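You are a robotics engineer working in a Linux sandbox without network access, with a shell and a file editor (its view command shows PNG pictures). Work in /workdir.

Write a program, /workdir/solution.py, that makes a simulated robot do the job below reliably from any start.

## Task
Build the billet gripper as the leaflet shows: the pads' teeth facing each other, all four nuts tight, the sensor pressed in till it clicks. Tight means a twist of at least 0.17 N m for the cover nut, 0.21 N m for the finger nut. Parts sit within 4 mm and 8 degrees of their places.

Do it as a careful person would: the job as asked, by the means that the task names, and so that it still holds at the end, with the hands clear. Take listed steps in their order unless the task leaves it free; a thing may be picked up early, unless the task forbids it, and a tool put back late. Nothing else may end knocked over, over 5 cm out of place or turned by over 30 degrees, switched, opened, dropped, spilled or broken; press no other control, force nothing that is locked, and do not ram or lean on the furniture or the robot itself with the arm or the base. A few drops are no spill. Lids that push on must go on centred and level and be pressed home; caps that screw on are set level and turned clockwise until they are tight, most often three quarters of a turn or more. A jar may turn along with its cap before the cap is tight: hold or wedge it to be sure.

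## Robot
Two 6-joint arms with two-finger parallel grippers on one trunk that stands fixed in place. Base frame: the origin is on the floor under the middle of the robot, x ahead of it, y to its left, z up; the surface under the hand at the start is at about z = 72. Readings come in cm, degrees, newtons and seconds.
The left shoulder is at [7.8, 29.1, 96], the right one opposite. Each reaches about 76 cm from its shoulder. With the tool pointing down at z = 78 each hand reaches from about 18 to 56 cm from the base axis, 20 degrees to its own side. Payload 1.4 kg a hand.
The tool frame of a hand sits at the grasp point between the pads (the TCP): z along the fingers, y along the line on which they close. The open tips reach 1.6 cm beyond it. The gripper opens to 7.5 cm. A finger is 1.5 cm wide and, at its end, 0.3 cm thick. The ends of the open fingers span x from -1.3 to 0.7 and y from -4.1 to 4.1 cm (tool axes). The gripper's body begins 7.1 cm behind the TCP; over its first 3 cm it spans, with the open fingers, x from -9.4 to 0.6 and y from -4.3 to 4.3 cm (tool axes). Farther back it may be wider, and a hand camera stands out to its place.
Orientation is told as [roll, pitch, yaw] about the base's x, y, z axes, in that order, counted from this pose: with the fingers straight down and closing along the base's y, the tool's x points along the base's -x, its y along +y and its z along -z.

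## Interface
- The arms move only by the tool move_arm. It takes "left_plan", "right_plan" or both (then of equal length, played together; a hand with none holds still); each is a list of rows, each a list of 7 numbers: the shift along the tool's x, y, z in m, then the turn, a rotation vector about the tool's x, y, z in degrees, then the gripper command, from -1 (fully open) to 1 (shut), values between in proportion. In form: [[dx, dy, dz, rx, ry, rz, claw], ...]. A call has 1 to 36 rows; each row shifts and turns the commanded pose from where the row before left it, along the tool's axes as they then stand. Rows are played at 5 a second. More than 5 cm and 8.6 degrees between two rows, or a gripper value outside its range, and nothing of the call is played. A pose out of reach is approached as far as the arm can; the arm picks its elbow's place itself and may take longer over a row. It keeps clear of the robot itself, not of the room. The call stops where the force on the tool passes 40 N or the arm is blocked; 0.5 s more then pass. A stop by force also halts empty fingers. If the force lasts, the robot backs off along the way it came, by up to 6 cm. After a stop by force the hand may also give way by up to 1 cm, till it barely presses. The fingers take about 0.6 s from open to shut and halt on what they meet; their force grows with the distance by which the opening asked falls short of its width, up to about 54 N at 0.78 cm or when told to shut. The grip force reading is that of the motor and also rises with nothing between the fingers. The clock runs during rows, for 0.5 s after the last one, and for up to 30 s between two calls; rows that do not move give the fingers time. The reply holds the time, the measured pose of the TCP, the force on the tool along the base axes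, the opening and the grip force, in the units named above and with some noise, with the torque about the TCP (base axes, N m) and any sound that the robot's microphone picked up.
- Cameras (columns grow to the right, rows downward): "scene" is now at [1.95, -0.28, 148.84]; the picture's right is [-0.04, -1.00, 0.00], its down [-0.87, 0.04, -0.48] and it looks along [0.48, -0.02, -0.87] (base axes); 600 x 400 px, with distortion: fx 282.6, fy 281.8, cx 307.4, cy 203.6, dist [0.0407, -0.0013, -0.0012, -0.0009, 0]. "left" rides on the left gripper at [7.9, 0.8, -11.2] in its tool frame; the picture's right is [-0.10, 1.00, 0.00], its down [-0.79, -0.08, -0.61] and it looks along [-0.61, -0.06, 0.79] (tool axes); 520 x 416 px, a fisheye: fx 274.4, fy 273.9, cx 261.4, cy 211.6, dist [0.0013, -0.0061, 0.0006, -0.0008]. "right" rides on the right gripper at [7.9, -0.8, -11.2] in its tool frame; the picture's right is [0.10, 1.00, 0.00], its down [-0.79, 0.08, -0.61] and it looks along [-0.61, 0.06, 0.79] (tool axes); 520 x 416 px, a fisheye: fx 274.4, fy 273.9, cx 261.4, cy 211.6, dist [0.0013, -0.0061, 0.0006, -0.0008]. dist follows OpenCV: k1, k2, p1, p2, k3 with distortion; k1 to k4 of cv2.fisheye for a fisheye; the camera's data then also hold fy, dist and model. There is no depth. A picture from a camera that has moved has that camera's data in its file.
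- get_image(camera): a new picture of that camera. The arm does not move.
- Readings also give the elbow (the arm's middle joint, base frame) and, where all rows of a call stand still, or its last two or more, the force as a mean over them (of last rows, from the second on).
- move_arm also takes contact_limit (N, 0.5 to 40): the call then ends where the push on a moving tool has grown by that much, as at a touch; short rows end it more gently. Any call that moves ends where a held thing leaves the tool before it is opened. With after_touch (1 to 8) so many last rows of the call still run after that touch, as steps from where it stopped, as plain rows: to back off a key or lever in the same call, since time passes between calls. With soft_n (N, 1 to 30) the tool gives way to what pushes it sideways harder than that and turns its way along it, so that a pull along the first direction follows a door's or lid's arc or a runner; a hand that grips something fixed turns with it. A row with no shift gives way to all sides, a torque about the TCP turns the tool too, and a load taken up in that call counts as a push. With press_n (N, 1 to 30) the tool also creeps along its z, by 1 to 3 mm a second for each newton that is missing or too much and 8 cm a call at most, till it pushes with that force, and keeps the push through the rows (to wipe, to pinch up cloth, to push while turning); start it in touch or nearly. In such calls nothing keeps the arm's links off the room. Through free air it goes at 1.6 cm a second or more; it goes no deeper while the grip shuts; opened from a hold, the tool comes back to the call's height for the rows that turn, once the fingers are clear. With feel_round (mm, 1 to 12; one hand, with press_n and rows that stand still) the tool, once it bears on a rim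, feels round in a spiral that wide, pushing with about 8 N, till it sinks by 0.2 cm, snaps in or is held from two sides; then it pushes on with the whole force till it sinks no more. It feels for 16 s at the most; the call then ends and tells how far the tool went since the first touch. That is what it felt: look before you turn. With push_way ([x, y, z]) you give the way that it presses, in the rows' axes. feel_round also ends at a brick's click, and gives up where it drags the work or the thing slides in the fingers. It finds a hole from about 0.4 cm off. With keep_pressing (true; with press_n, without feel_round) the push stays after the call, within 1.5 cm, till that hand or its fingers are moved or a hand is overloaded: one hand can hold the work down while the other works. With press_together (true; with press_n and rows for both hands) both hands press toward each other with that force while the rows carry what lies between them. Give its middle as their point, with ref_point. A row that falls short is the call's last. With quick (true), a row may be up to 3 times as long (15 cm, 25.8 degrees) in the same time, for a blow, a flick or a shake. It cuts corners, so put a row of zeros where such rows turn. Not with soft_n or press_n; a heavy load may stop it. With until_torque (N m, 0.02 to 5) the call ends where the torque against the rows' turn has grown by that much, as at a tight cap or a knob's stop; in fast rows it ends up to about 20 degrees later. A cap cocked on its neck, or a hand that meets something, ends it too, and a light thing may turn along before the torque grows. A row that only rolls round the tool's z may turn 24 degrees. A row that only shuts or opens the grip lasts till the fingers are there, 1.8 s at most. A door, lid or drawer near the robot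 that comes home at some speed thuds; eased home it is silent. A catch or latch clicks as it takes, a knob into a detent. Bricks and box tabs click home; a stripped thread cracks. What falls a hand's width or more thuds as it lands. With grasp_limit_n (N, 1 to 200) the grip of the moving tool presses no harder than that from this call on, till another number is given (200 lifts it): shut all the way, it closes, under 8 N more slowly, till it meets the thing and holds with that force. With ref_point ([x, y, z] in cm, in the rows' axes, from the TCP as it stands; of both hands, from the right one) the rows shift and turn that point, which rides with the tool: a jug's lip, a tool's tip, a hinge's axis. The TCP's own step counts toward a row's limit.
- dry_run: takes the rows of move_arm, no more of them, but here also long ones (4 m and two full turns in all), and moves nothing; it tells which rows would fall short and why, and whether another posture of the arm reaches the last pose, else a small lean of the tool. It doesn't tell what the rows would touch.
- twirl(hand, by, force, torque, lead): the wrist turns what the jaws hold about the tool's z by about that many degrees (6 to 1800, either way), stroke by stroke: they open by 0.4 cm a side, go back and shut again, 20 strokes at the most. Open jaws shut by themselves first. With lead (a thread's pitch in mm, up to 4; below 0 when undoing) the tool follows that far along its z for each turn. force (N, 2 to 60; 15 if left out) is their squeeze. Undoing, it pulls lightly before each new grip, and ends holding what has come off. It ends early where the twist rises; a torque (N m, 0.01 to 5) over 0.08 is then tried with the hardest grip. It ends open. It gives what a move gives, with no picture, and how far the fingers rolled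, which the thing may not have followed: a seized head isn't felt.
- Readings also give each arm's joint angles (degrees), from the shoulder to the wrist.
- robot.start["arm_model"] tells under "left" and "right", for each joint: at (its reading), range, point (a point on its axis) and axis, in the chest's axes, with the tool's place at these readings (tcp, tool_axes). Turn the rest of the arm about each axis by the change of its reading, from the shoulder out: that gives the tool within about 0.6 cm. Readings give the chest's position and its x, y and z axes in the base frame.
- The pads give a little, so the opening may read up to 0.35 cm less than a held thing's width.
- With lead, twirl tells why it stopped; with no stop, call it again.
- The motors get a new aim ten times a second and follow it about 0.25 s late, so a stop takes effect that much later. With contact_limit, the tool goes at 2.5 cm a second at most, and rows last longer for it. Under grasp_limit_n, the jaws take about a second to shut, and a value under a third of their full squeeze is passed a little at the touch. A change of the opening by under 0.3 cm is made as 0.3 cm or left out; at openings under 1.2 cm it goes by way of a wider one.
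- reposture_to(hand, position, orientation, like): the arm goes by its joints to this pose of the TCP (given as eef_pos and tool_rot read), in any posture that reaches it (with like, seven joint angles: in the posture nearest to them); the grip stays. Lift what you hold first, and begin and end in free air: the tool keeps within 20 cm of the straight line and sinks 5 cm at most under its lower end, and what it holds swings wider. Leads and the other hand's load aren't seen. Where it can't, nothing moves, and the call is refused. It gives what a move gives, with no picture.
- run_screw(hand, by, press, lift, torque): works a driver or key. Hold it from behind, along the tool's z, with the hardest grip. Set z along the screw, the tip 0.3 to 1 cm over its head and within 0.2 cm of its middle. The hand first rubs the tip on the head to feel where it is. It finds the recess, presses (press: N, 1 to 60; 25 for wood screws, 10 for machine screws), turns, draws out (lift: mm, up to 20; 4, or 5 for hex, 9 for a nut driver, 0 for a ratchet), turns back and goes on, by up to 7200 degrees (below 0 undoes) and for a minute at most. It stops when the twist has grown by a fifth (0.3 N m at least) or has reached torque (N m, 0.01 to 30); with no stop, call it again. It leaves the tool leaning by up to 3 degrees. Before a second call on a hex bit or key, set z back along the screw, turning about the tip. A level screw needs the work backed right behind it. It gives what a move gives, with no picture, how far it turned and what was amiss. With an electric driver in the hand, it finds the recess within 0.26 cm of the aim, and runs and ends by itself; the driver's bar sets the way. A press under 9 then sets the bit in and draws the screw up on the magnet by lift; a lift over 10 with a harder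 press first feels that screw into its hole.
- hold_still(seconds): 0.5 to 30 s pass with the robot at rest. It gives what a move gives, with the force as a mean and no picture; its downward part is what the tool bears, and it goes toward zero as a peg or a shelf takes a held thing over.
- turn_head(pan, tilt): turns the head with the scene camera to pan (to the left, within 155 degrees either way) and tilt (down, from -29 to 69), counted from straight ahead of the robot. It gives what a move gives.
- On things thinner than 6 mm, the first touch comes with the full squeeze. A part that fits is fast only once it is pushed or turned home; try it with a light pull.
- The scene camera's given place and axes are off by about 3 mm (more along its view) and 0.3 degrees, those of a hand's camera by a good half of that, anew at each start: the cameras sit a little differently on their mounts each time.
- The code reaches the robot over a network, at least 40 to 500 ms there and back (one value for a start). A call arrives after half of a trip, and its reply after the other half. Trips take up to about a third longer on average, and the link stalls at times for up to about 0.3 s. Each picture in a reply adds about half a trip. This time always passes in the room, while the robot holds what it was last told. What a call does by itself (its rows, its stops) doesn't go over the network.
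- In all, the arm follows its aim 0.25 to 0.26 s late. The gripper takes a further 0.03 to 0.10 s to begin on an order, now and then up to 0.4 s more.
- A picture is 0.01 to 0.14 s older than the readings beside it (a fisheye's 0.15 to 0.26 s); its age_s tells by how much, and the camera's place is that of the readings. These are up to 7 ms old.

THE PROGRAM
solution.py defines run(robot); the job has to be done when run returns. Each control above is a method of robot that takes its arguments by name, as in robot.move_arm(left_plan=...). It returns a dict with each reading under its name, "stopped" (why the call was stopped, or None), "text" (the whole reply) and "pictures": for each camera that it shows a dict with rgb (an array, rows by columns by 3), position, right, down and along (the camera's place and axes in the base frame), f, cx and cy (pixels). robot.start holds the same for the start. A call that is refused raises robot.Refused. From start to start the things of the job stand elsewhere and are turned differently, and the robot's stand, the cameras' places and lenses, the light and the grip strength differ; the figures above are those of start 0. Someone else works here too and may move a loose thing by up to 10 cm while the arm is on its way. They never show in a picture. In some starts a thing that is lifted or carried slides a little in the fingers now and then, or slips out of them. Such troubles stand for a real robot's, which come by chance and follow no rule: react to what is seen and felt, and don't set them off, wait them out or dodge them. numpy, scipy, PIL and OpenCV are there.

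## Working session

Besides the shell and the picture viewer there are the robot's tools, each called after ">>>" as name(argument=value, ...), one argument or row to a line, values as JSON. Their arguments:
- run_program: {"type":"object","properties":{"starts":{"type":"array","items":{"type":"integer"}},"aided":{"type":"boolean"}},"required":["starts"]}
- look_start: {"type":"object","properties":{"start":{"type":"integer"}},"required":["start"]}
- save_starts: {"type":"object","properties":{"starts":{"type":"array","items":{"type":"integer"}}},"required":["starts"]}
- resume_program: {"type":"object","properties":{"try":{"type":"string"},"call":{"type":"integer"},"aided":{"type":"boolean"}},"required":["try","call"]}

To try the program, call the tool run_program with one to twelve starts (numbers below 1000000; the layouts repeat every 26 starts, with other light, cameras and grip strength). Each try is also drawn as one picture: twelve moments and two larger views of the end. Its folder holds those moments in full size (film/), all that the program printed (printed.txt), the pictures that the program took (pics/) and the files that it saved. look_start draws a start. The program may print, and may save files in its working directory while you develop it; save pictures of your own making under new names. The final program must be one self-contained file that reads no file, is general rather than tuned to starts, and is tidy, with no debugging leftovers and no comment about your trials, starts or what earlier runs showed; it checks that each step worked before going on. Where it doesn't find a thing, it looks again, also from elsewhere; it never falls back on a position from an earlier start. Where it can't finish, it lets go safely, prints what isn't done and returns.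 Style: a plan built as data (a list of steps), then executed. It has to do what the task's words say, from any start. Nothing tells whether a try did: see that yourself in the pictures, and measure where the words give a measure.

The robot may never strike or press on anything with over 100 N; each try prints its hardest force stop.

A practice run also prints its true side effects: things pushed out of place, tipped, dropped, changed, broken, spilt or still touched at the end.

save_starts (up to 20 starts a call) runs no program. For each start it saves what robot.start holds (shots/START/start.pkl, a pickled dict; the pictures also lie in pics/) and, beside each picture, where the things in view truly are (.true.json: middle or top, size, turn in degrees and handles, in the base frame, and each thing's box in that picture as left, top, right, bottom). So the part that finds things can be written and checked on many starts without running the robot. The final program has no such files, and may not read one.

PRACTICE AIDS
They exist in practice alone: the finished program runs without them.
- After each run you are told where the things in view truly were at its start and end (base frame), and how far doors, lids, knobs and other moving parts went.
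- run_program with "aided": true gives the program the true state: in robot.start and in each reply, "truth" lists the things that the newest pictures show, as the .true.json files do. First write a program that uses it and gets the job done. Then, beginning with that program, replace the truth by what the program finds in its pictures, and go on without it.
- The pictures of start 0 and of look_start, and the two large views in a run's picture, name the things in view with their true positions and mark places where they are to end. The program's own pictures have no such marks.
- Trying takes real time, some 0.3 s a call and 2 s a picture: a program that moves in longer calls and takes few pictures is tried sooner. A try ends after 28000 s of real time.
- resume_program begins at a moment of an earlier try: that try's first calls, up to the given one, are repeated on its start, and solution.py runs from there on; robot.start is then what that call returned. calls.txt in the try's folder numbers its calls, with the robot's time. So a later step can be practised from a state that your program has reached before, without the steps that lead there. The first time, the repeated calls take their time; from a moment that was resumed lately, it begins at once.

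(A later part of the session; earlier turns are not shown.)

>>> run_program(
  starts=[40,41,42,43,44,45,46,47,48,49],
  aided=true,
)

```text
start 40: the program ran to its end; ended at 2188 s after 1172 calls; force stops 0; side effects: none; picture: runs/067_start40/film.png
truly, at the start (base frame, cm): wedge piston middle [35.3, 29.8, 75.4], turned 116.0 degrees; cover plate middle [55.4, 40.1, 72.5], turned 73.0 degrees; jaw slider middle [37.4, -0.2, 74.8], turned 6.0 degrees; gripper finger middle [39.3, 52.6, 72.8], turned 109.0 degrees; toothed pad middle [39.4, -27.0, 72.8], turned -115.0 degrees; jaw slider middle [54.2, -10.5, 74.8], turned -53.0 degrees; gripper finger middle [63.6, 21.3, 72.8], turned 32.0 degrees; toothed pad middle [29.5, 13.8, 72.8], turned 60.0 degrees; cover nut middle [36.9, 16.9, 72.7], turned -40.0 degrees; finger nut middle [40.1, -11.9, 72.7], turned -132.0 degrees; cover nut middle [64.0, -16.3, 72.7], turned 154.0 degrees; finger nut middle [62.8, -2.7, 72.7], turned 98.0 degrees; jaw sensor middle [40.5, 7.8, 72.8], turned -55.0 degrees; short billet middle [39.8, -42.5, 73.6], turned -87.0 degrees; short billet middle [39.8, -51.0, 73.6], turned -94.0 degrees; short billet middle [52.8, -42.5, 73.6], turned 88.0 degrees
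truly, at the end (base frame, cm): wedge piston middle [50.8, 14.0, 78.2], turned 101.0 degrees; cover plate middle [50.8, 14.1, 79.1], turned -90.0 degrees; jaw slider middle [50.8, 18.0, 79.4], turned 89.0 degrees; gripper finger middle [46.8, 18.1, 80.4], turned -91.0 degrees; toothed pad middle [43.1, 10.5, 80.9], turned 89.0 degrees; jaw slider middle [50.8, 10.0, 79.4], turned -91.0 degrees; gripper finger middle [46.8, 10.0, 80.4], turned -91.0 degrees; toothed pad middle [43.1, 17.7, 80.9], turned -92.0 degrees; cover nut middle [50.8, 22.6, 80.3], turned 18.0 degrees; finger nut middle [50.7, 18.0, 81.9], turned -74.0 degrees; cover nut middle [50.8, 5.4, 80.3], turned 175.0 degrees; finger nut middle [50.7, 10.0, 81.9], turned 95.0 degrees; jaw sensor middle [46.7, 5.8, 78.8], turned 103.0 degrees; short billet middle [39.8, -51.0, 73.6], turned -94.0 degrees; short billet middle [39.8, -42.5, 73.6], turned -87.0 degrees; short billet middle [52.8, -51.0, 73.6], turned -92.0 degrees

OFF:  | cpu 160 real 1318 MB 382

start 41: the program ran to its end; ended at 2383 s after 1224 calls; force stops 0; side effects: none; picture: runs/067_start41/film.png
truly, at the start (base frame, cm): wedge piston middle [31.2, 31.7, 75.4], turned -16.0 degrees; cover plate middle [35.9, 50.2, 72.5], turned 168.0 degrees; gripper finger middle [33.2, 12.2, 72.8], turned -52.0 degrees; toothed pad middle [54.1, 31.7, 72.8], turned 121.0 degrees; jaw slider middle [56.6, -4.8, 74.8], turned 82.0 degrees; gripper finger middle [52.7, 45.3, 72.8], turned -179.0 degrees; toothed pad middle [33.6, -7.7, 72.8], turned 27.0 degrees; cover nut middle [47.0, -13.7, 72.7], turned -18.0 degrees; finger nut middle [58.4, 8.2, 72.7], turned 38.0 degrees; cover nut middle [63.1, 14.0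, 72.7], turned 20.0 degrees; finger nut middle [30.1, -24.1, 72.7], turned 115.0 degrees; jaw sensor middle [48.9, -4.4, 72.8], turned -100.0 degrees
truly, at the end (base frame, cm): wedge piston middle [50.7, 14.0, 78.2], turned -11.0 degrees; cover plate middle [50.8, 14.0, 79.1], turned 90.0 degrees; jaw slider middle [50.8, 10.1, 79.4], turned -89.0 degrees; gripper finger middle [46.8, 17.8, 80.4], turned -89.0 degrees; toothed pad middle [43.1, 10.3, 80.9], turned 89.0 degrees; jaw slider middle [50.8, 17.9, 79.4], turned 91.0 degrees; gripper finger middle [46.8, 10.0, 80.4], turned -89.0 degrees; toothed pad middle [43.1, 17.4, 80.9], turned -92.0 degrees; cover nut middle [50.8, 22.6, 80.3], turned 14.0 degrees; finger nut middle [50.7, 17.9, 81.9], turned 57.0 degrees; cover nut middle [50.8, 5.4, 80.3], turned 38.0 degrees; finger nut middle [50.7, 10.1, 81.9], turned 148.0 degrees; jaw sensor middle [46.7, 5.8, 78.8], turned 80.0 degrees; short billet middle [39.8, -51.0, 73.6], turned -94.0 degrees; short billet middle [39.8, -42.5, 73.6], turned -87.0 degrees; short billet middle [52.8, -51.0, 73.6], turned -92.0 degrees
Trouble: the left hand does not get down to its place.
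Trouble: the left hand was stopped: stopped in row 6 (left hand): the held thing left the tool; the commanded 
Trouble: the left hand was stopped on its way: stopped in row 5 (left hand): the held thing left the tool; the
OFF:  | cpu 171 real 1445 MB 390

start 42: the program ran to its end; ended at 679 s after 238 calls; force stops 0; side effects: none; picture: runs/067_start42/film.png
truly, at the start (base frame, cm): wedge piston middle [52.3, -17.1, 75.4], turned 143.0 degrees; cover plate middle [75.2, -12.7, 72.5], turned 9.0 degrees; jaw slider middle [17.2, -57.7, 74.8], turned 42.0 degrees; gripper finger middle [64.2, 3.9, 72.8], turned -145.0 degrees; toothed pad middle [41.9, -58.7, 72.8], turned -71.0 degrees; jaw slider middle [59.6, -42.5, 74.8], turned -138.0 degrees; gripper finger middle [59.5, -5.9, 72.8], turned -125.0 degrees; toothed pad middle [21.5, -40.6, 72.8], turned 89.0 degrees; cover nut middle [31.4, -35.3, 72.7], turned -50.0 degrees; finger nut middle [48.3, -53.4, 72.7], turned 92.0 degrees; cover nut middle [41.5, -48.2, 72.7], turned 95.0 degrees; finger nut middle [31.0, -60.8, 72.7], turned 155.0 degrees; jaw sensor middle [34.4, -41.6, 72.8], turned -115.0 degrees; short billet middle [5.2, -65.3, 73.6], turned -132.0 degrees; short billet middle [14.4, -74.5, 73.6], turned 43.0 degrees
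truly, at the end (base frame, cm): wedge piston middle [52.9, -33.1, 78.2], turned 129.0 degrees; cover plate middle [75.2, -12.7, 72.5], turned 9.0 degrees; jaw slider middle [17.2, -57.7, 74.8], turned 42.0 degrees; gripper finger middle [64.2, 3.9, 72.8], turned -145.0 degrees; toothed pad middle [41.9, -58.7, 72.8], turned -71.0 degrees; jaw slider middle [55.6, -30.4, 79.4], turned -135.0 degrees; gripper finger middle [59.5, -5.9, 72.8], turned -125.0 degrees; toothed pad middle [30.3, -46.4, 72.8], turned 61.0 degrees; cover nut middle [31.4, -35.3, 72.7], turned -50.0 degrees; finger nut middle [48.3, -53.4, 72.7], turned 92.0 degrees; cover nut middle [41.5, -48.2, 72.7], turned 95.0 degrees; finger nut middle [31.0, -60.8, 72.7], turned 155.0 degrees; jaw sensor middle [34.4, -41.6, 72.8], turned -115.0 degrees; short billet middle [5.2, -65.3, 73.6], turned -132.0 degrees; short billet middle [14.4, -74.5, 73.6], turned 43.0 degrees; short billet middle [-0.8, -71.3, 73.6], turned -139.0 degrees
Trouble: no slider is within reach.
Trouble: no slider is within reach.
Trouble: no slider is within reach.
Trouble: no slider is within reach.
Trouble: no slider is within reach.
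Trouble: no slider is within reach.
Not done: right slider, cover, left cover nut, right cover nut, left finger, right finger, left finger nut, ri
OFF: piston [-22.3 -20.4   0.1]; left slider [-22.4 -20.5   0.1]; right slider [-16.8 -14.9   0.1]; cover [ 0.   0.  -6.5]; left cover nut [-49.9 -28.7  -7.5]; right cover nut [-27.6 -29.4  -7.5]; left finger [-11.   11.   -7.6]; right finger [-10.1   6.8  -7.6]; left finger nut [-29.7 -43.5  -9.1]; right finger nut [-24.1 -37.9  -9.1]; left pad [-42.  -41.6  -8.1]; right pad [-37.  -36.6  -8.1]; sensor [-32.1 -26.   -5.9] | cpu 246 real 611 MB 410

start 43: the program ran to its end; ended at 1995 s after 1078 calls; force stops 0; side effects: none; picture: runs/067_start43/film.png
truly, at the start (base frame, cm): wedge piston middle [60.7, 2.0, 75.4], turned 76.0 degrees; cover plate middle [57.0, 32.7, 72.5], turned -70.0 degrees; jaw slider middle [48.7, -16.7, 74.8], turned -62.0 degrees; gripper finger middle [37.1, 42.2, 72.8], turned -161.0 degrees; toothed pad middle [32.8, -32.9, 72.8], turned -107.0 degrees; jaw slider middle [35.0, -18.1, 74.8], turned -121.0 degrees; gripper finger middle [39.3, 25.6, 72.8], turned -68.0 degrees; toothed pad middle [63.2, 16.8, 72.8], turned 13.0 degrees; cover nut middle [37.2, 12.5, 72.7], turned -8.0 degrees; finger nut middle [54.8, -14.4, 72.7], turned -39.0 degrees; cover nut middle [62.1, -3.2, 72.7], turned -41.0 degrees; finger nut middle [38.5, -28.7, 72.7], turned -77.0 degrees; jaw sensor middle [58.6, -8.3, 72.8], turned -76.0 degrees; short billet middle [39.8, -47.5, 73.6], turned -87.0 degrees; short billet middle [39.8, -56.0, 73.6], turned -94.0 degrees; short billet middle [52.8, -47.5, 73.6], turned 88.0 degrees
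truly, at the end (base frame, cm): wedge piston middle [50.8, 8.9, 78.2], turned 76.0 degrees; cover plate middle [50.9, 9.0, 79.1], turned -90.0 degrees; jaw slider middle [50.8, 5.0, 79.4], turned -91.0 degrees; gripper finger middle [46.8, 5.1, 80.4], turned -91.0 degrees; toothed pad middle [43.1, 12.6, 80.9], turned -92.0 degrees; jaw slider middle [50.8, 13.0, 79.4], turned -90.0 degrees; gripper finger middle [46.8, 13.0, 80.4], turned -91.0 degrees; toothed pad middle [43.2, 5.6, 80.9], turned 88.0 degrees; cover nut middle [50.8, 17.6, 80.3], turned 56.0 degrees; finger nut middle [50.7, 13.0, 81.9], turned -27.0 degrees; cover nut middle [50.8, 0.4, 80.3], turned -30.0 degrees; finger nut middle [50.7, 5.0, 81.9], turned -39.0 degrees; jaw sensor middle [46.7, 0.8, 78.8], turned 133.0 degrees; short billet middle [39.8, -56.0, 73.6], turned -94.0 degrees; short billet middle [39.8, -47.5, 73.6], turned -87.0 degrees; short billet middle [52.8, -56.0, 73.6], turned -92.0 degrees

OFF: left finger nut [-0.2  0.   0.1]; right finger nut [-0.2 -0.   0.1] | cpu 124 real 1184 MB 377

start 44: the program ran to its end; ended at 2770 s after 1477 calls; force stops 0; side effects: none; picture: runs/067_start44/film.png
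truly, at the start (base frame, cm): wedge piston middle [46.8, 6.6, 75.4], turned -66.0 degrees; cover plate middle [53.6, 30.9, 72.5], turned 45.0 degrees; jaw slider middle [50.4, -28.5, 74.8], turned -124.0 degrees; gripper finger middle [42.2, -3.1, 72.8], turned -48.0 degrees; toothed pad middle [49.0, -19.0, 72.8], turned 64.0 degrees; jaw slider middle [39.7, -36.6, 74.8], turned 18.0 degrees; gripper finger middle [40.5, 13.6, 72.8], turned 172.0 degrees; toothed pad middle [63.3, -39.5, 72.8], turned 107.0 degrees; cover nut middle [48.0, -37.0, 72.7], turned 65.0 degrees; finger nut middle [53.6, -2.3, 72.7], turned 55.0 degrees; cover nut middle [70.2, -12.4, 72.7], turned -66.0 degrees; finger nut middle [38.8, -20.8, 72.7], turned -69.0 degrees; jaw sensor middle [45.0, -12.7, 72.8], turned 107.0 degrees; short billet middle [49.8, -57.5, 73.6], turned -87.0 degrees; short billet middle [49.8, -66.0, 73.6], turned -94.0 degrees; short billet middle [62.8, -57.5, 73.6], turned 88.0 degrees
truly, at the end (base frame, cm): wedge piston middle [60.8, -1.0, 78.2], turned -68.0 degrees; cover plate middle [60.9, -1.0, 79.1], turned 90.0 degrees; jaw slider middle [60.8, 3.0, 79.4], turned -90.0 degrees; gripper finger middle [56.9, 3.0, 80.4], turned -90.0 degrees; toothed pad middle [53.2, -4.6, 80.9], turned 89.0 degrees; gripper finger middle [56.9, -5.0, 80.4], turned -90.0 degrees; toothed pad middle [53.1, 2.7, 80.9], turned -92.0 degrees; cover nut middle [60.8, 7.6, 80.3], turned 95.0 degrees; finger nut middle [60.7, 3.0, 81.9], turned 104.0 degrees; cover nut middle [60.8, -9.6, 80.3], turned -96.0 degrees; finger nut middle [60.7, -4.9, 81.9], turned -72.0 degrees; jaw sensor middle [56.7, -9.2, 78.8], turned 106.0 degrees; short billet middle [49.8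, -57.5, 73.6], turned -87.0 degrees; short billet middle [49.8, -66.0, 73.6], turned -94.0 degrees
Trouble: the left hand was stopped on its way: stopped in row 9 (left hand): the held thing left the tool; the
OFF: left finger nut [-0.2  0.   0.1]; right finger nut [-0.2  0.1  0.1] | cpu 162 real 1556 MB 411

start 45: the program ran to its end; ended at 1946 s after 989 calls; force stops 0; side effects: none; picture: runs/067_start45/film.png
truly, at the start (base frame, cm): wedge piston middle [38.2, 29.9, 75.4], turned 68.0 degrees; cover plate middle [57.8, 30.2, 72.5], turned -52.0 degrees; jaw slider middle [53.0, -6.8, 74.8], turned -7.0 degrees; gripper finger middle [41.0, 53.9, 72.8], turned -120.0 degrees; toothed pad middle [33.9, -21.9, 72.8], turned 137.0 degrees; jaw slider middle [60.2, -20.1, 74.8], turned 65.0 degrees; gripper finger middle [50.3, 46.3, 72.8], turned 86.0 degrees; toothed pad middle [29.0, -4.3, 72.8], turned 105.0 degrees; cover nut middle [60.0, 5.4, 72.7], turned 104.0 degrees; finger nut middle [59.4, -4.4, 72.7], turned 9.0 degrees; cover nut middle [36.7, 21.3, 72.7], turned -114.0 degrees; finger nut middle [34.8, 2.2, 72.7], turned -136.0 degrees; jaw sensor middle [44.2, -6.2, 72.8], turned -45.0 degrees; short billet middle [39.8, -42.5, 73.6], turned -87.0 degrees; short billet middle [39.8, -51.0, 73.6], turned -94.0 degrees; short billet middle [52.8, -42.5, 73.6], turned 88.0 degrees
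truly, at the end (base frame, cm): wedge piston middle [50.8, 14.1, 78.2], turned 56.0 degrees; cover plate middle [50.8, 14.0, 79.1], turned -90.0 degrees; jaw slider middle [50.8, 18.1, 79.4], turned -89.0 degrees; gripper finger middle [46.8, 18.0, 80.4], turned -90.0 degrees; toothed pad middle [43.1, 10.4, 80.9], turned 89.0 degrees; jaw slider middle [50.8, 10.2, 79.4], turned 91.0 degrees; gripper finger middle [46.8, 10.1, 80.4], turned -89.0 degrees; toothed pad middle [43.1, 17.5, 80.9], turned -91.0 degrees; cover nut middle [50.8, 5.4, 80.3], turned 80.0 degrees; finger nut middle [50.7, 10.2, 81.9], turned 27.0 degrees; cover nut middle [50.8, 22.6, 80.3], turned -38.0 degrees; finger nut middle [50.7, 18.1, 81.9], turned -63.0 degrees; jaw sensor middle [46.7, 5.8, 78.8], turned 60.0 degrees; short billet middle [39.8, -51.0, 73.6], turned -94.0 degrees; short billet middle [39.8, -42.5, 73.6], turned -87.0 degrees; short billet middle [52.8, -51.0, 73.6], turned -92.0 degrees

OFF: right finger nut [-0.1  0.2  0.1] | cpu 135 real 1221 MB 388

start 46: the program ran to its end; ended at 2162 s after 1149 calls; force stops 0; side effects: none; picture: runs/067_start46/film.png
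truly, at the start (base frame, cm): wedge piston middle [64.4, -6.5, 75.4], turned 73.0 degrees; cover plate middle [66.4, 32.6, 72.5], turned -27.0 degrees; jaw slider middle [35.5, -8.1, 74.8], turned -85.0 degrees; gripper finger middle [36.6, 13.8, 72.8], turned -32.0 degrees; toothed pad middle [51.2, -18.5, 72.8], turned -115.0 degrees; jaw slider middle [65.3, 3.0, 74.8], turned -109.0 degrees; gripper finger middle [62.2, 15.2, 72.8], turned 69.0 degrees; toothed pad middle [42.8, 0.8, 72.8], turned -94.0 degrees; cover nut middle [32.0, 0.4, 72.7], turned -159.0 degrees; finger nut middle [53.0, -27.6, 72.7], turned -178.0 degrees; cover nut middle [41.7, -26.7, 72.7], turned -38.0 degrees; finger nut middle [65.1, -13.3, 72.7], turned 154.0 degrees; jaw sensor middle [32.9, -19.3, 72.8], turned -117.0 degrees
truly, at the end (base frame, cm): wedge piston middle [50.8, 4.0, 78.2], turned 81.0 degrees; cover plate middle [50.8, 3.9, 79.1], turned -90.0 degrees; jaw slider middle [50.8, 7.9, 79.4], turned -89.0 degrees; gripper finger middle [46.8, 8.0, 80.4], turned -91.0 degrees; toothed pad middle [43.1, 0.6, 80.9], turned 89.0 degrees; gripper finger middle [46.8, 0.1, 80.4], turned -90.0 degrees; toothed pad middle [43.0, 7.6, 80.9], turned -92.0 degrees; cover nut middle [50.8, 12.6, 80.3], turned -105.0 degrees; finger nut middle [50.7, 7.9, 81.9], turned 178.0 degrees; cover nut middle [50.8, -4.6, 80.3], turned -8.0 degrees; finger nut middle [50.7, 0.2, 81.9], turned 161.0 degrees; jaw sensor middle [46.7, -4.2, 78.8], turned 104.0 degrees; short billet middle [39.8, -52.5, 73.6], turned -87.0 degrees; short billet middle [39.8, -61.0, 73.6], turned -94.0 degrees; short billet middle [52.8, -52.5, 73.6], turned 88.0 degrees; short billet middle [52.8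, -61.0, 73.6], turned -92.0 degrees

OFF: right slider [0.  0.3 0.1]; right finger nut [-0.1  0.3  0.1]; right pad [-0.   0.3  0. ] | cpu 145 real 1334 MB 378

start 47: the program ran to its end; ended at 2145 s after 1268 calls; force stops 0; side effects: none; picture: runs/067_start47/film.png
truly, at the start (base frame, cm): wedge piston middle [36.2, -14.4, 75.4], turned -163.0 degrees; cover plate middle [65.1, 25.3, 72.5], turned 160.0 degrees; jaw slider middle [37.6, -21.1, 74.8], turned 156.0 degrees; gripper finger middle [42.6, 33.3, 72.8], turned 88.0 degrees; toothed pad middle [56.1, -37.9, 72.8], turned 58.0 degrees; jaw slider middle [45.6, 1.4, 74.8], turned 69.0 degrees; gripper finger middle [40.7, 18.8, 72.8], turned 132.0 degrees; toothed pad middle [44.9, -22.3, 72.8], turned -151.0 degrees; cover nut middle [54.6, -28.0, 72.7], turned -144.0 degrees; finger nut middle [43.3, -35.1, 72.7], turned 137.0 degrees; cover nut middle [45.4, -8.7, 72.7], turned -66.0 degrees; finger nut middle [38.7, -3.5, 72.7], turned -74.0 degrees; jaw sensor middle [46.4, -42.4, 72.8], turned -163.0 degrees; short billet middle [44.8, -57.5, 73.6], turned -87.0 degrees
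truly, at the end (base frame, cm): wedge piston middle [55.9, -1.0, 78.2], turned -163.0 degrees; cover plate middle [55.9, -1.0, 79.1], turned 90.0 degrees; jaw slider middle [55.8, -5.0, 79.4], turned 90.0 degrees; gripper finger middle [51.9, -5.0, 80.4], turned -90.0 degrees; toothed pad middle [48.1, -4.6, 80.9], turned 89.0 degrees; jaw slider middle [55.8, 2.9, 79.4], turned 90.0 degrees; gripper finger middle [51.9, 2.9, 80.4], turned -90.0 degrees; toothed pad middle [48.2, 2.5, 80.9], turned -91.0 degrees; cover nut middle [55.8, -9.6, 80.3], turned -124.0 degrees; finger nut middle [55.7, -5.0, 81.9], turned 173.0 degrees; cover nut middle [55.8, 7.6, 80.3], turned -40.0 degrees; finger nut middle [55.7, 2.9, 81.9], turned -59.0 degrees; jaw sensor middle [51.7, -9.2, 78.8], turned 102.0 degrees; short billet middle [44.8, -57.5, 73.6], turned -87.0 degrees; short billet middle [44.8, -66.0, 73.6], turned -94.0 degrees; short billet middle [57.8, -57.5, 73.6], turned 88.0 degrees

OFF: left finger nut [-0.2 -0.1  0.1]; right finger nut [-0.2 -0.   0.1] | cpu 124 real 1301 MB 352

start 48: the program ran to its end; ended at 1984 s after 1058 calls; force stops 0; side effects: none; picture: runs/067_start48/film.png
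truly, at the start (base frame, cm): wedge piston middle [33.2, 22.3, 75.4], turned -24.0 degrees; cover plate middle [56.3, 38.8, 72.5], turned 71.0 degrees; jaw slider middle [41.7, -4.7, 74.8], turned -55.0 degrees; gripper finger middle [36.4, 11.8, 72.8], turned 59.0 degrees; toothed pad middle [59.6, -27.5, 72.8], turned 89.0 degrees; jaw slider middle [31.4, -28.5, 74.8], turned 169.0 degrees; gripper finger middle [56.9, 24.6, 72.8], turned 88.0 degrees; toothed pad middle [40.8, -20.8, 72.8], turned 175.0 degrees; cover nut middle [58.7, -10.7, 72.7], turned 144.0 degrees; finger nut middle [33.2, -17.0, 72.7], turned -111.0 degrees; cover nut middle [27.7, 4.6, 72.7], turned 96.0 degrees; finger nut middle [34.1, 1.5, 72.7], turned 41.0 degrees; jaw sensor middle [48.1, -8.1, 72.8], turned 17.0 degrees
truly, at the end (base frame, cm): wedge piston middle [50.8, 9.0, 78.2], turned -39.0 degrees; cover plate middle [50.7, 9.0, 79.1], turned -90.0 degrees; jaw slider middle [50.8, 13.0, 79.4], turned -89.0 degrees; gripper finger middle [46.8, 12.9, 80.4], turned -89.0 degrees; toothed pad middle [43.1, 5.4, 80.9], turned 89.0 degrees; jaw slider middle [50.7, 5.0, 79.4], turned 90.0 degrees; gripper finger middle [46.8, 5.0, 80.4], turned -90.0 degrees; toothed pad middle [43.1, 12.5, 80.9], turned -91.0 degrees; cover nut middle [50.8, 0.4, 80.3], turned 147.0 degrees; finger nut middle [50.7, 5.0, 81.9], turned -58.0 degrees; cover nut middle [50.8, 17.6, 80.3], turned -170.0 degrees; finger nut middle [50.7, 13.0, 81.9], turned 97.0 degrees; jaw sensor middle [46.7, 0.8, 78.8], turned 107.0 degrees; short billet middle [39.8, -56.0, 73.6], turned -94.0 degrees; short billet middle [39.8, -47.5, 73.6], turned -87.0 degrees; short billet middle [52.8, -56.0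, 73.6], turned -92.0 degrees
Trouble: the left hand was stopped on its way: stopped in row 4 (left hand): the held thing left the tool; the
Trouble: the left hand was stopped on its way: stopped in row 6 (left hand): the held thing left the tool; the
OFF:  | cpu 142 real 1228 MB 376

start 49: the program ran to its end; ended at 1985 s after 1065 calls; force stops 0; side effects: none; picture: runs/067_start49/film.png
truly, at the start (base frame, cm): wedge piston middle [61.5, 0.7, 75.4], turned 125.0 degrees; cover plate middle [55.0, 48.0, 72.5], turned 76.0 degrees; jaw slider middle [34.9, -18.6, 74.8], turned -48.0 degrees; gripper finger middle [42.4, 47.5, 72.8], turned -127.0 degrees; toothed pad middle [54.4, -18.5, 72.8], turned -29.0 degrees; jaw slider middle [58.0, -5.6, 74.8], turned 41.0 degrees; gripper finger middle [36.5, 26.7, 72.8], turned 70.0 degrees; toothed pad middle [52.7, -29.3, 72.8], turned 36.0 degrees; cover nut middle [41.4, 5.5, 72.7], turned 30.0 degrees; finger nut middle [46.3, -3.3, 72.7], turned -111.0 degrees; cover nut middle [38.9, -7.8, 72.7], turned 88.0 degrees; finger nut middle [52.1, -11.1, 72.7], turned -87.0 degrees; jaw sensor middle [41.1, -23.6, 72.8], turned 165.0 degrees; short billet middle [39.8, -42.5, 73.6], turned -87.0 degrees; short billet middle [39.8, -51.0, 73.6], turned -94.0 degrees; short billet middle [52.8, -42.5, 73.6], turned 88.0 degrees
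truly, at the end (base frame, cm): wedge piston middle [50.9, 14.0, 78.2], turned 139.0 degrees; cover plate middle [50.8, 14.0, 79.1], turned -90.0 degrees; jaw slider middle [50.8, 18.0, 79.4], turned -89.0 degrees; gripper finger middle [46.8, 18.0, 80.4], turned -90.0 degrees; toothed pad middle [43.2, 17.5, 80.9], turned -92.0 degrees; jaw slider middle [50.8, 10.1, 79.4], turned 91.0 degrees; gripper finger middle [46.8, 10.0, 80.4], turned -89.0 degrees; toothed pad middle [43.1, 10.3, 80.9], turned 89.0 degrees; cover nut middle [50.8, 5.4, 80.3], turned 8.0 degrees; finger nut middle [50.7, 18.0, 81.9], turned -50.0 degrees; cover nut middle [50.8, 22.6, 80.3], turned 173.0 degrees; finger nut middle [50.7, 10.1, 81.9], turned -64.0 degrees; jaw sensor middle [46.7, 5.8, 78.8], turned 105.0 degrees; short billet middle [39.8, -51.0, 73.6], turned -94.0 degrees; short billet middle [39.8, -42.5, 73.6], turned -87.0 degrees; short billet middle [52.8, -51.0, 73.6], turned -92.0 degrees

OFF:  | cpu 144 real 1257 MB 397
```

```bash
cd /workdir && ls && ls runs/067_start42 | head -50 && tail -n 60 runs/067_start42/log.txt | cut -c1-220
```

```text
H.pkl
__pycache__
a1.pkl
a1.py
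a10.py
a11.py
a12.py
a13.py
a14.py
a15.py
a16.py
a17.py
a18.py
a19.py
a2.py
a20.py
a21.py
a22.py
a23.py
a24.py
a25.py
a26.py
a3.py
a4.py
a5.py
a6.py
a7.py
a8.py
a9.py
ba.py
ba0.py
build.sh
camT.pkl
chk.py
dev.py
devsol.py
dry.pkl
ds.py
e1.py
ed.py
final.py
geo.py
hT.pkl
hT1.0.pkl
hT1.3.pkl
hT1.5.pkl
hT1.8.pkl
hT2.2.pkl
hf.pkl
kin.py
main.py
mksol.py
models.py
mont.py
mot.py
o1.txt
o2.txt
pic.py
pics
plot.py
pp.py
rf.py
runs
sets.pkl
shots
solution.py
src
src_037
src_041
src_045
src_046
src_053
src_058
src_066
start0
t1.py
t10.py
t11.py
t12.py
t13.py
t14.py
t15.py
t16.py
t17.py
t18.py
t19.py
t2.py
t20.py
t21.py
t22.py
t23.py
t24.py
t25.py
t26.py
t27.py
t28.py
t29.py
t3.py
t30.py
t31.py
t32.py
t33.py
t34.py
t4.py
t5.py
t6.py
t7.py
t8.py
t9.py
tr.py
v
v.png
vis.py
calls.txt
film
film.png
follow.pkl
log.txt
m
meas.pkl
pics
play.pkl
printed.txt
solution.py
state_0.pkl
state_1.pkl
state_2.pkl
state_t135.pkl
state_t142.pkl
state_t214.pkl
state_t221.pkl
state_t228.pkl
state_t235.pkl
   #60 dry_run: ['every row is in reach']
   #61 dry_run: ['every row is in reach']
   #62 dry_run: ['every row is in reach']
   #63 dry_run: ['every row is in reach']
   #64 dry_run: ['every row is in reach']
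   #65 dry_run: ['every row is in reach']
   #66 dry_run: ['every row is in reach']
   #67 dry_run: ['every row is in reach']
#70 watch [True, True] [-0.3  -0.17  5.27 -0.18  0.2  -0.01]
   #71 dry_run: ['every row is in reach']
#74 watch [True, True] [-0.43 -0.08  4.05  0.1   0.71  0.01]
#77 poise [0.09 0.09]
#84 tap [0. 0.] [0.03 0.04 0.1 ] [ 0.3  -0.05 -0.03] [-0.09 -0.02  2.83  0.31  0.9  -0.03]
#85 down [-0.03 -0.03  1.26  0.17  0.01 -0.01]
#86 down [-0.02 -0.02  0.07  0.17 -0.13  0.  ]
Done: piston.
== saved 1 at call 90 time 180.5 real 167
   TRUE wedge piston [52.9, -33.1, 78.2] 128.0 0
   #91 dry_run: ['every row is in reach']
   #92 dry_run: ['every row is in reach']
   #93 dry_run: ['every row is in reach']
   #94 dry_run: ['every row is in reach']
#98 carry slider right 0.91 final Grip(point=(0, 0, 3.05), across=90, width=2.74, cost=0, skew=0, short=0, endwise=False) 20.0 20.0
#107 pick miss [-0.05 -0.05  0.17  0.29  0.01 -0.23]
#108 closed 2.76 2.74
#111 hover [-0.13 -0.13  2.99  0.17  0.59 -0.17]
#112 watch [True] [-0.1  -0.1   2.98  0.27  0.52 -0.21]
   #113 dry_run: ['every row is in reach']
   #114 dry_run: ['every row is in reach']
#117 watch [True, True] [-0.17 -0.09  2.91  0.26  0.61 -0.23]
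   #118 dry_run: ['every row is in reach']
#121 watch [True, True] [-0.13 -0.15  2.43  0.16  0.24 -0.18]
#122 poise [0.1 0.1]
#125 tap [0. 0.] [ 0.06 -0.   -0.03] [ 0.3  -0.07 -0.15] [-0.13 -0.08  0.86  0.28  0.92 -0.15]
#126 down [-0.04 -0.1  -0.03  0.27  0.08 -0.18]
Done: left slider.
== saved 2 at call 130 time 246.1 real 212
   TRUE jaw slider [17.2, -57.7, 74.8] 42.0 0
   TRUE jaw slider [55.6, -30.4, 79.4] -135.0 0
   #131 dry_run: ['every row is in reach']
Trouble: no slider is within reach.
== saved t135 at call 135 time 259.6 real 242
Trouble: no slider is within reach.
== saved t142 at call 142 time 297.8 real 288
#160 carry slider none
#187 carry pad right 5.16 relay Grip(point=(0, 0, 1.0), across=90, width=3.0, cost=0, skew=0, short=0, endwise=False) -20.01 -20.0
#194 pick miss [ 0.07  0.02 -0.07 -0.15 -0.17  0.15]
#195 closed 2.96 3.0
#206 carry slider none
  #212 r sees slider q0.30 n165 blur 12.9 surprise 0.4
#212 carry slider none
Trouble: no slider is within reach.
== saved t214 at call 214 time 566.3 real 514
Trouble: no slider is within reach.
== saved t221 at call 221 time 598.0 real 542
Trouble: no slider is within reach.
== saved t228 at call 228 time 631.8 real 576
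Trouble: no slider is within reach.
== saved t235 at call 235 time 666.0 real 607
Not done: right slider, cover, left cover nut, right cover nut, left finger, right finger, left finger nut, right finger nut, left pad, right pad, sensor (gave up after 6 tries).
```

```bash
cd /workdir && cat src/5_plan* 
```

```text
# ---------------------------------------------------------------- obstacles and grasps

def hand_points():
    """Points on the hand as x, y, z and the side of the finger that carries them; those near the tips first."""
    tips, rest = [], []
    for a, b in zip(FINGER_OUTLINE, FINGER_OUTLINE[1:]):
        near = min(a[1], b[1]) >= -3
        for x, z, thick in np.linspace(a, b, 2 + int(np.hypot(*(b - a)[:2]) / (0.4 if near else 1.2)))[1:]:
            (tips if near else rest).extend((x, side * y, z, side) for side in (1, -1) for y in (0, thick))
    rest += [(x, y, -6.3, 0) for x in np.linspace(-9.4, 0.7, 7) for y in np.linspace(-5.2, 5.2, 7)]
    rest += [(x, y, -9.5, 0) for x in (-9.4, -4.4, 0.7) for y in (-5.2, 0, 5.2)]
    rest += [(x, y, z, 0) for z in (-12, -15, -18, -21) for x, y, _ in circle(-4.4, 0, 3.6, 0, 8)]
    rest += [(x, y, z, 0) for x, z in ((8.8, -10.5), (7, -11.9), (10.1, -12.3), (8.4, -13.6)) for y in (-1.7, 0, 1.7)]
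    rest += [(x, 0, -11.6, 0) for x in (1.5, 3, 4.5, 6)]
    return np.array(tips + rest), len(tips)


HAND, TIP_POINTS = hand_points()
SHELF = Shape()
SHELF.solid('dark', square(-15, 14.9, -42.8, 42.8, 79), square(-15, 14.9, -42.8, 42.8, 85))


class Obstacles:
    """A height map of what stands on the table."""

    CELL = 0.2

    def __init__(self, things, wall, level):
        self.heights = np.full((EXTENT * CELL / self.CELL).astype(int), level, np.float32)
        solids = [apply(thing.pose, solid.corners) for thing in things for solid in thing.kind.shape.solids]
        for corners in sorted(solids, key=lambda corners: corners[:, 2].max()):
            fill(self.heights, cells(corners, self.CELL), float(corners[:, 2].max()))
        for corners in wall:
            fill(self.heights, cells(corners, self.CELL), float(corners[:, 2].max()))
        self.grown = {}

    def above(self, points, margin):
        """How far each point is over whatever lies within the margin of it."""
        if margin not in self.grown:
            self.grown[margin] = cv2.dilate(self.heights, disc(round(margin / self.CELL)))
        i, j = np.moveaxis(np.clip(np.round(cells(points, self.CELL)).astype(int), 0, np.array(self.heights.shape) - 1), -1, 0)
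        return points[..., 2] - self.grown[margin][i, j]

    def clearance(self, tools, openings, margin=0.2, carried=np.zeros((0, 3))):
        """The least height of the hand, and of what it carries, over the obstacles, for each tool pose."""
        R, p = np.swapaxes(tools[:, :3, :3], 1, 2), tools[:, None, :3, 3]
        points = HAND[:, :3] @ R + p + HAND[:, 3:] * R[:, None, 1] * np.reshape(openings, (-1, 1, 1)) / 2
        least = np.minimum(self.above(points[:, :TIP_POINTS], margin).min(1),
                           self.above(points[:, TIP_POINTS:], margin + 0.6).min(1) - 0.3)
        return np.minimum(least, self.above(carried @ R + p, margin).min(1, initial=99))


# `tool` is the tool's pose in the thing's frame before the jaws shut, `held` the same afterwards.
Grasp = namedtuple('Grasp', 'tool held span grip')
Stop = namedtuple('Stop', 'thing tool opening')
Carry = namedtuple('Carry', 'cost arm grasp source target final')


def tilt_of(tools):
    return np.arctan2(-tools[..., 2, 0], -tools[..., 2, 2]) / RAD


def level(tools):
    """Whether the jaws close along the level, with the fingers leaning no more than the hand's shape allows."""
    return (np.abs(tools[..., 2, 1]) < 0.1) & (tilt_of(tools) > -41) & (tilt_of(tools) < 76)


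def grasps(kind, rests=None):
    """All the ways to hold a thing in these rests that keep the fingertips off the table."""
    rests, options = rests or kind.rests[:1], []
    flips = (0,) if len(kind.spins) > 1 and all(rest[2, 2] > 0.99 for rest in rests) else (0, 180)
    for grip, flip, lean in product(kind.grips, flips, range(-180, 180, 5)):
        centred = pose(grip.point) @ turn('z', grip.across) @ turn('x', 90 * grip.endwise) @ aim((0, 0, 0), flip, lean) @ shift(z=-TIP)
        span, lifts = (grip.width + 2.4 * np.sin(abs(grip.skew) * RAD)) / np.cos(grip.skew * RAD), []
        for rest in rests:
            if not level(rest @ centred):
                continue
            lifts.append(max(0.14 - apply(rest @ centred, HAND[:TIP_POINTS, :3])[:, 2].min(), 0))
            held, pivot = inverse(rest) @ shift(z=lifts[-1]) @ rest @ centred, inverse(rest) @ pose(apply(rest, grip.point))
            fingers = apply(held, HAND[:, :3] + np.outer(HAND[:, 3], (0, grip.width / 2 + 0.1, 0)))
            if lifts[-1] < 0.9 and lifts[-1] not in lifts[:-1] and not kind.shape.holds(fingers).any():
                options.append(Grasp(pivot @ turn('z', grip.skew) @ inverse(pivot) @ held, held, min(span, 5.9), grip))
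    return options


def posture_cost(arm, tools, lift, stretch=2.0, ahead=0.0):
    """How awkward these tool poses are for an arm; infinite where they, or the poses above them, are out of reach.
    Close to the body, the pose above may lie so far ahead."""
    q = arm.joints_at(shift(z=lift) @ tools)
    left = np.minimum(arm.room_at(tools), np.max([arm.room_at(shift(x, 0, lift) @ tools) for x in {0, ahead}], 0))
    cost = ((tilt_of(tools) - 15) / 35) ** 2 + stretch * ramp(q[..., 2], 70, 25) ** 2 + ((q[..., 4] - 90) / 45) ** 2 \
        + (q[..., 5] / 130) ** 2 + 2 * ramp(q[..., 3], 74, 86) ** 2 + 2 * ramp(left, 10, 2) ** 2
    return np.where(left > 2, cost, np.inf)


def site_costs(kind, sites, arm, options, obstacles, lift, seating=False):
    """For each pose of the thing and each grasp: the cost, the best equivalent pose's turn, and the jaws' opening."""
    loose = len(sites) == 1 and not seating
    spins = range(0, 360, 5) if kind.spins == ROUND and loose else kind.spins
    spins = turn('z', np.array(spins if abs(sites[0][2, 2]) > 0.9 else [0]))
    tools = np.array(sites)[:, None, None] @ spins @ np.array([grasp.tool for grasp in options])[:, None]
    cost, todo = np.full(tools.shape[:3], np.inf), level(tools)
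    cost[todo] = posture_cost(arm, tools[todo], lift, 4.0 if seating else 2.0, 1.5 * loose)
    if len(sites) > 1:
        cost[(cost > 4) | (cost > cost.min(2, keepdims=True))] = np.inf
    spans = np.broadcast_to(np.array([grasp.span for grasp in options])[:, None], cost.shape)
    openings, todo = np.zeros(cost.shape), np.isfinite(cost)
    todo[todo] = obstacles.clearance(shift(z=lift) @ tools[todo], spans[todo] + 1.6) > 0.1
    cost[~todo] = np.inf
    for slack, margin, extra in ((1.6, 0.6, 0), (1.6, 0.2, 0.4), (0.9, 0.2, 1.2), (0.45, 0, 2.0))[:3 + seating]:
        free = todo.copy()
        free[todo] = obstacles.clearance(tools[todo], spans[todo] + slack, margin) > 0.05
        cost[free] += extra
        openings[free] = spans[free] + slack
        todo &= ~free
    cost[todo] = np.inf
    best = cost.argmin(2)[..., None]
    return (np.take_along_axis(cost, best, 2)[..., 0] + [grasp.grip.cost / 2 for grasp in options],
            spins[best[..., 0]], np.take_along_axis(openings, best, 2)[..., 0])


def plan_carry(thing, seat, rise, relays, arms, obstacles, favourite=None, aside=False):
    """The first carry of the cheapest way to the seat, straight or by setting the thing down in between.
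    The relays are the poses in which it could be set down, in one list for each of its rests."""
    kind, source = thing.kind, thing.pose
    options = grasps(kind, kind.way_up(source))
    after = [grasp._replace(tool=grasp.held, span=grasp.grip.width) for grasp in options]
    starts = [site_costs(kind, [source], arm, options, obstacles, 2.5) for arm in arms]
    seated = [grasp._replace(tool=shift(z=grasp.grip.short or 0) @ grasp.tool) for grasp in after]
    ends = [site_costs(kind, [seat], arm, seated, obstacles, rise + 0.3, True) for arm in arms]
    direct = np.array([2 * end[0][0] for end in ends]) + [np.inf if grasp.grip.short is None else 0 for grasp in options]
    onward, via = direct, np.full(direct.shape, -1)
    if relays:
        batches = [batch for sites in relays for batch in np.array_split(sites, 1 + len(sites) // 20)]
        stops = [[np.concatenate(parts) for parts in zip(*(site_costs(kind, sites, arm, after, obstacles, 3.0) for sites in batches))]
                 for arm in arms]
        costs, relays = np.array([stop[0] for stop in stops]), sum(relays, [])
        for _ in range(3):
            by_relay = costs + (costs + onward[:, None]).min((0, 2))[:, None] + 3
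            via = np.where(by_relay.min(1) < direct, by_relay.argmin(1), -1)
            onward = np.minimum(direct, by_relay.min(1))
        if aside:
            onward, via = by_relay.min(1), by_relay.argmin(1)
    total = np.array([start[0][0] - 0.7 * (arm is favourite) for start, arm in zip(starts, arms)]) + onward \
        + [2 * thing.missed.count(grasp.grip) for grasp in options]
    a, g = np.unravel_index(total.argmin(), total.shape)
    if not np.isfinite(total[a, g]):
        return None

    def stop(table, site, k, grasp):
        T = site @ table[1][k, g]
        return Stop(T, T @ grasp.tool, table[2][k, g])

    k = via[a, g]
    target = stop(ends[a], seat, 0, after[g]) if k < 0 else stop(stops[a], relays[k], k, after[g])
    return Carry(total[a, g], arms[a], options[g], stop(starts[a], source, 0, options[g]), target, k < 0)



def plan_shove(thing, ways, arms, obstacles, with_thing):
    """The easiest of these ways to shove a thing, with the shut fingertips, to where it can be picked up.
    Gives the arm, the tool's pose behind the thing and the tool's way from there."""
    kind, options, best = thing.kind, grasps(thing.kind, thing.kind.way_up(thing.pose)), (np.inf, None)
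    corners = apply(thing.pose, kind.shape.corners())
    foot, height = np.r_[thing.centre()[:2], corners[:, 2].min()], min(np.ptp(corners[:, 2]), 2)
    outline = ConvexHull((corners - foot)[:, :2]).equations
    tools = np.array([aim(foot, heading, tilt) @ turn('z', roll) @ shift(z=-1.6)
                      for heading in range(-180, 180, 15) for tilt in (-30, -15, 0, 15, 30, 45, 55, 60, 65) for roll in (0, 50, -50)])
    for way in ways:
        if min(obstacles.above(corners + k * way, 0).min() for k in (0.3, 0.6, 1)) < -0.3:
            continue
        ahead = way / np.linalg.norm(way)
        after = min(site_costs(kind, [pose(way) @ thing.pose], arm, options, obstacles, 2.5)[0].min() for arm in arms) \
            + np.linalg.norm(way) / 4
        edge = 1 / (outline[:, :2] @ ahead[:2] / outline[:, 2]).max()
        for arm, behind in product(arms, (0.4, 1, 1.8, 2.6)) if after < best[0] else ():
            starts, stroke = pose(-(edge + behind) * ahead) @ tools, way + behind * ahead
            starts = starts[arm.room_at(shift(z=1) @ starts) > 2]
            lifts = 0.2 - with_thing.clearance(starts, 0, 0.2 * (behind > 0.5))
            starts[:, 2, 3] += lifts
            costs = after + 3 * lifts / height + 2 * (behind < 0.5) + sum(posture_cost(arm, pose(k * stroke) @ starts, 2) for k in (0, 1)) / 4
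            costs[(lifts > height + 0.2) | (np.min([obstacles.clearance(pose(k * stroke) @ starts, 0) for k in (0.3, 0.6, 1)], 0) < 0.1)] = np.inf
            if costs.min(initial=np.inf) < best[0]:
                best = costs.min(), (arm, starts[costs.argmin()], stroke)
    return best[1]
```

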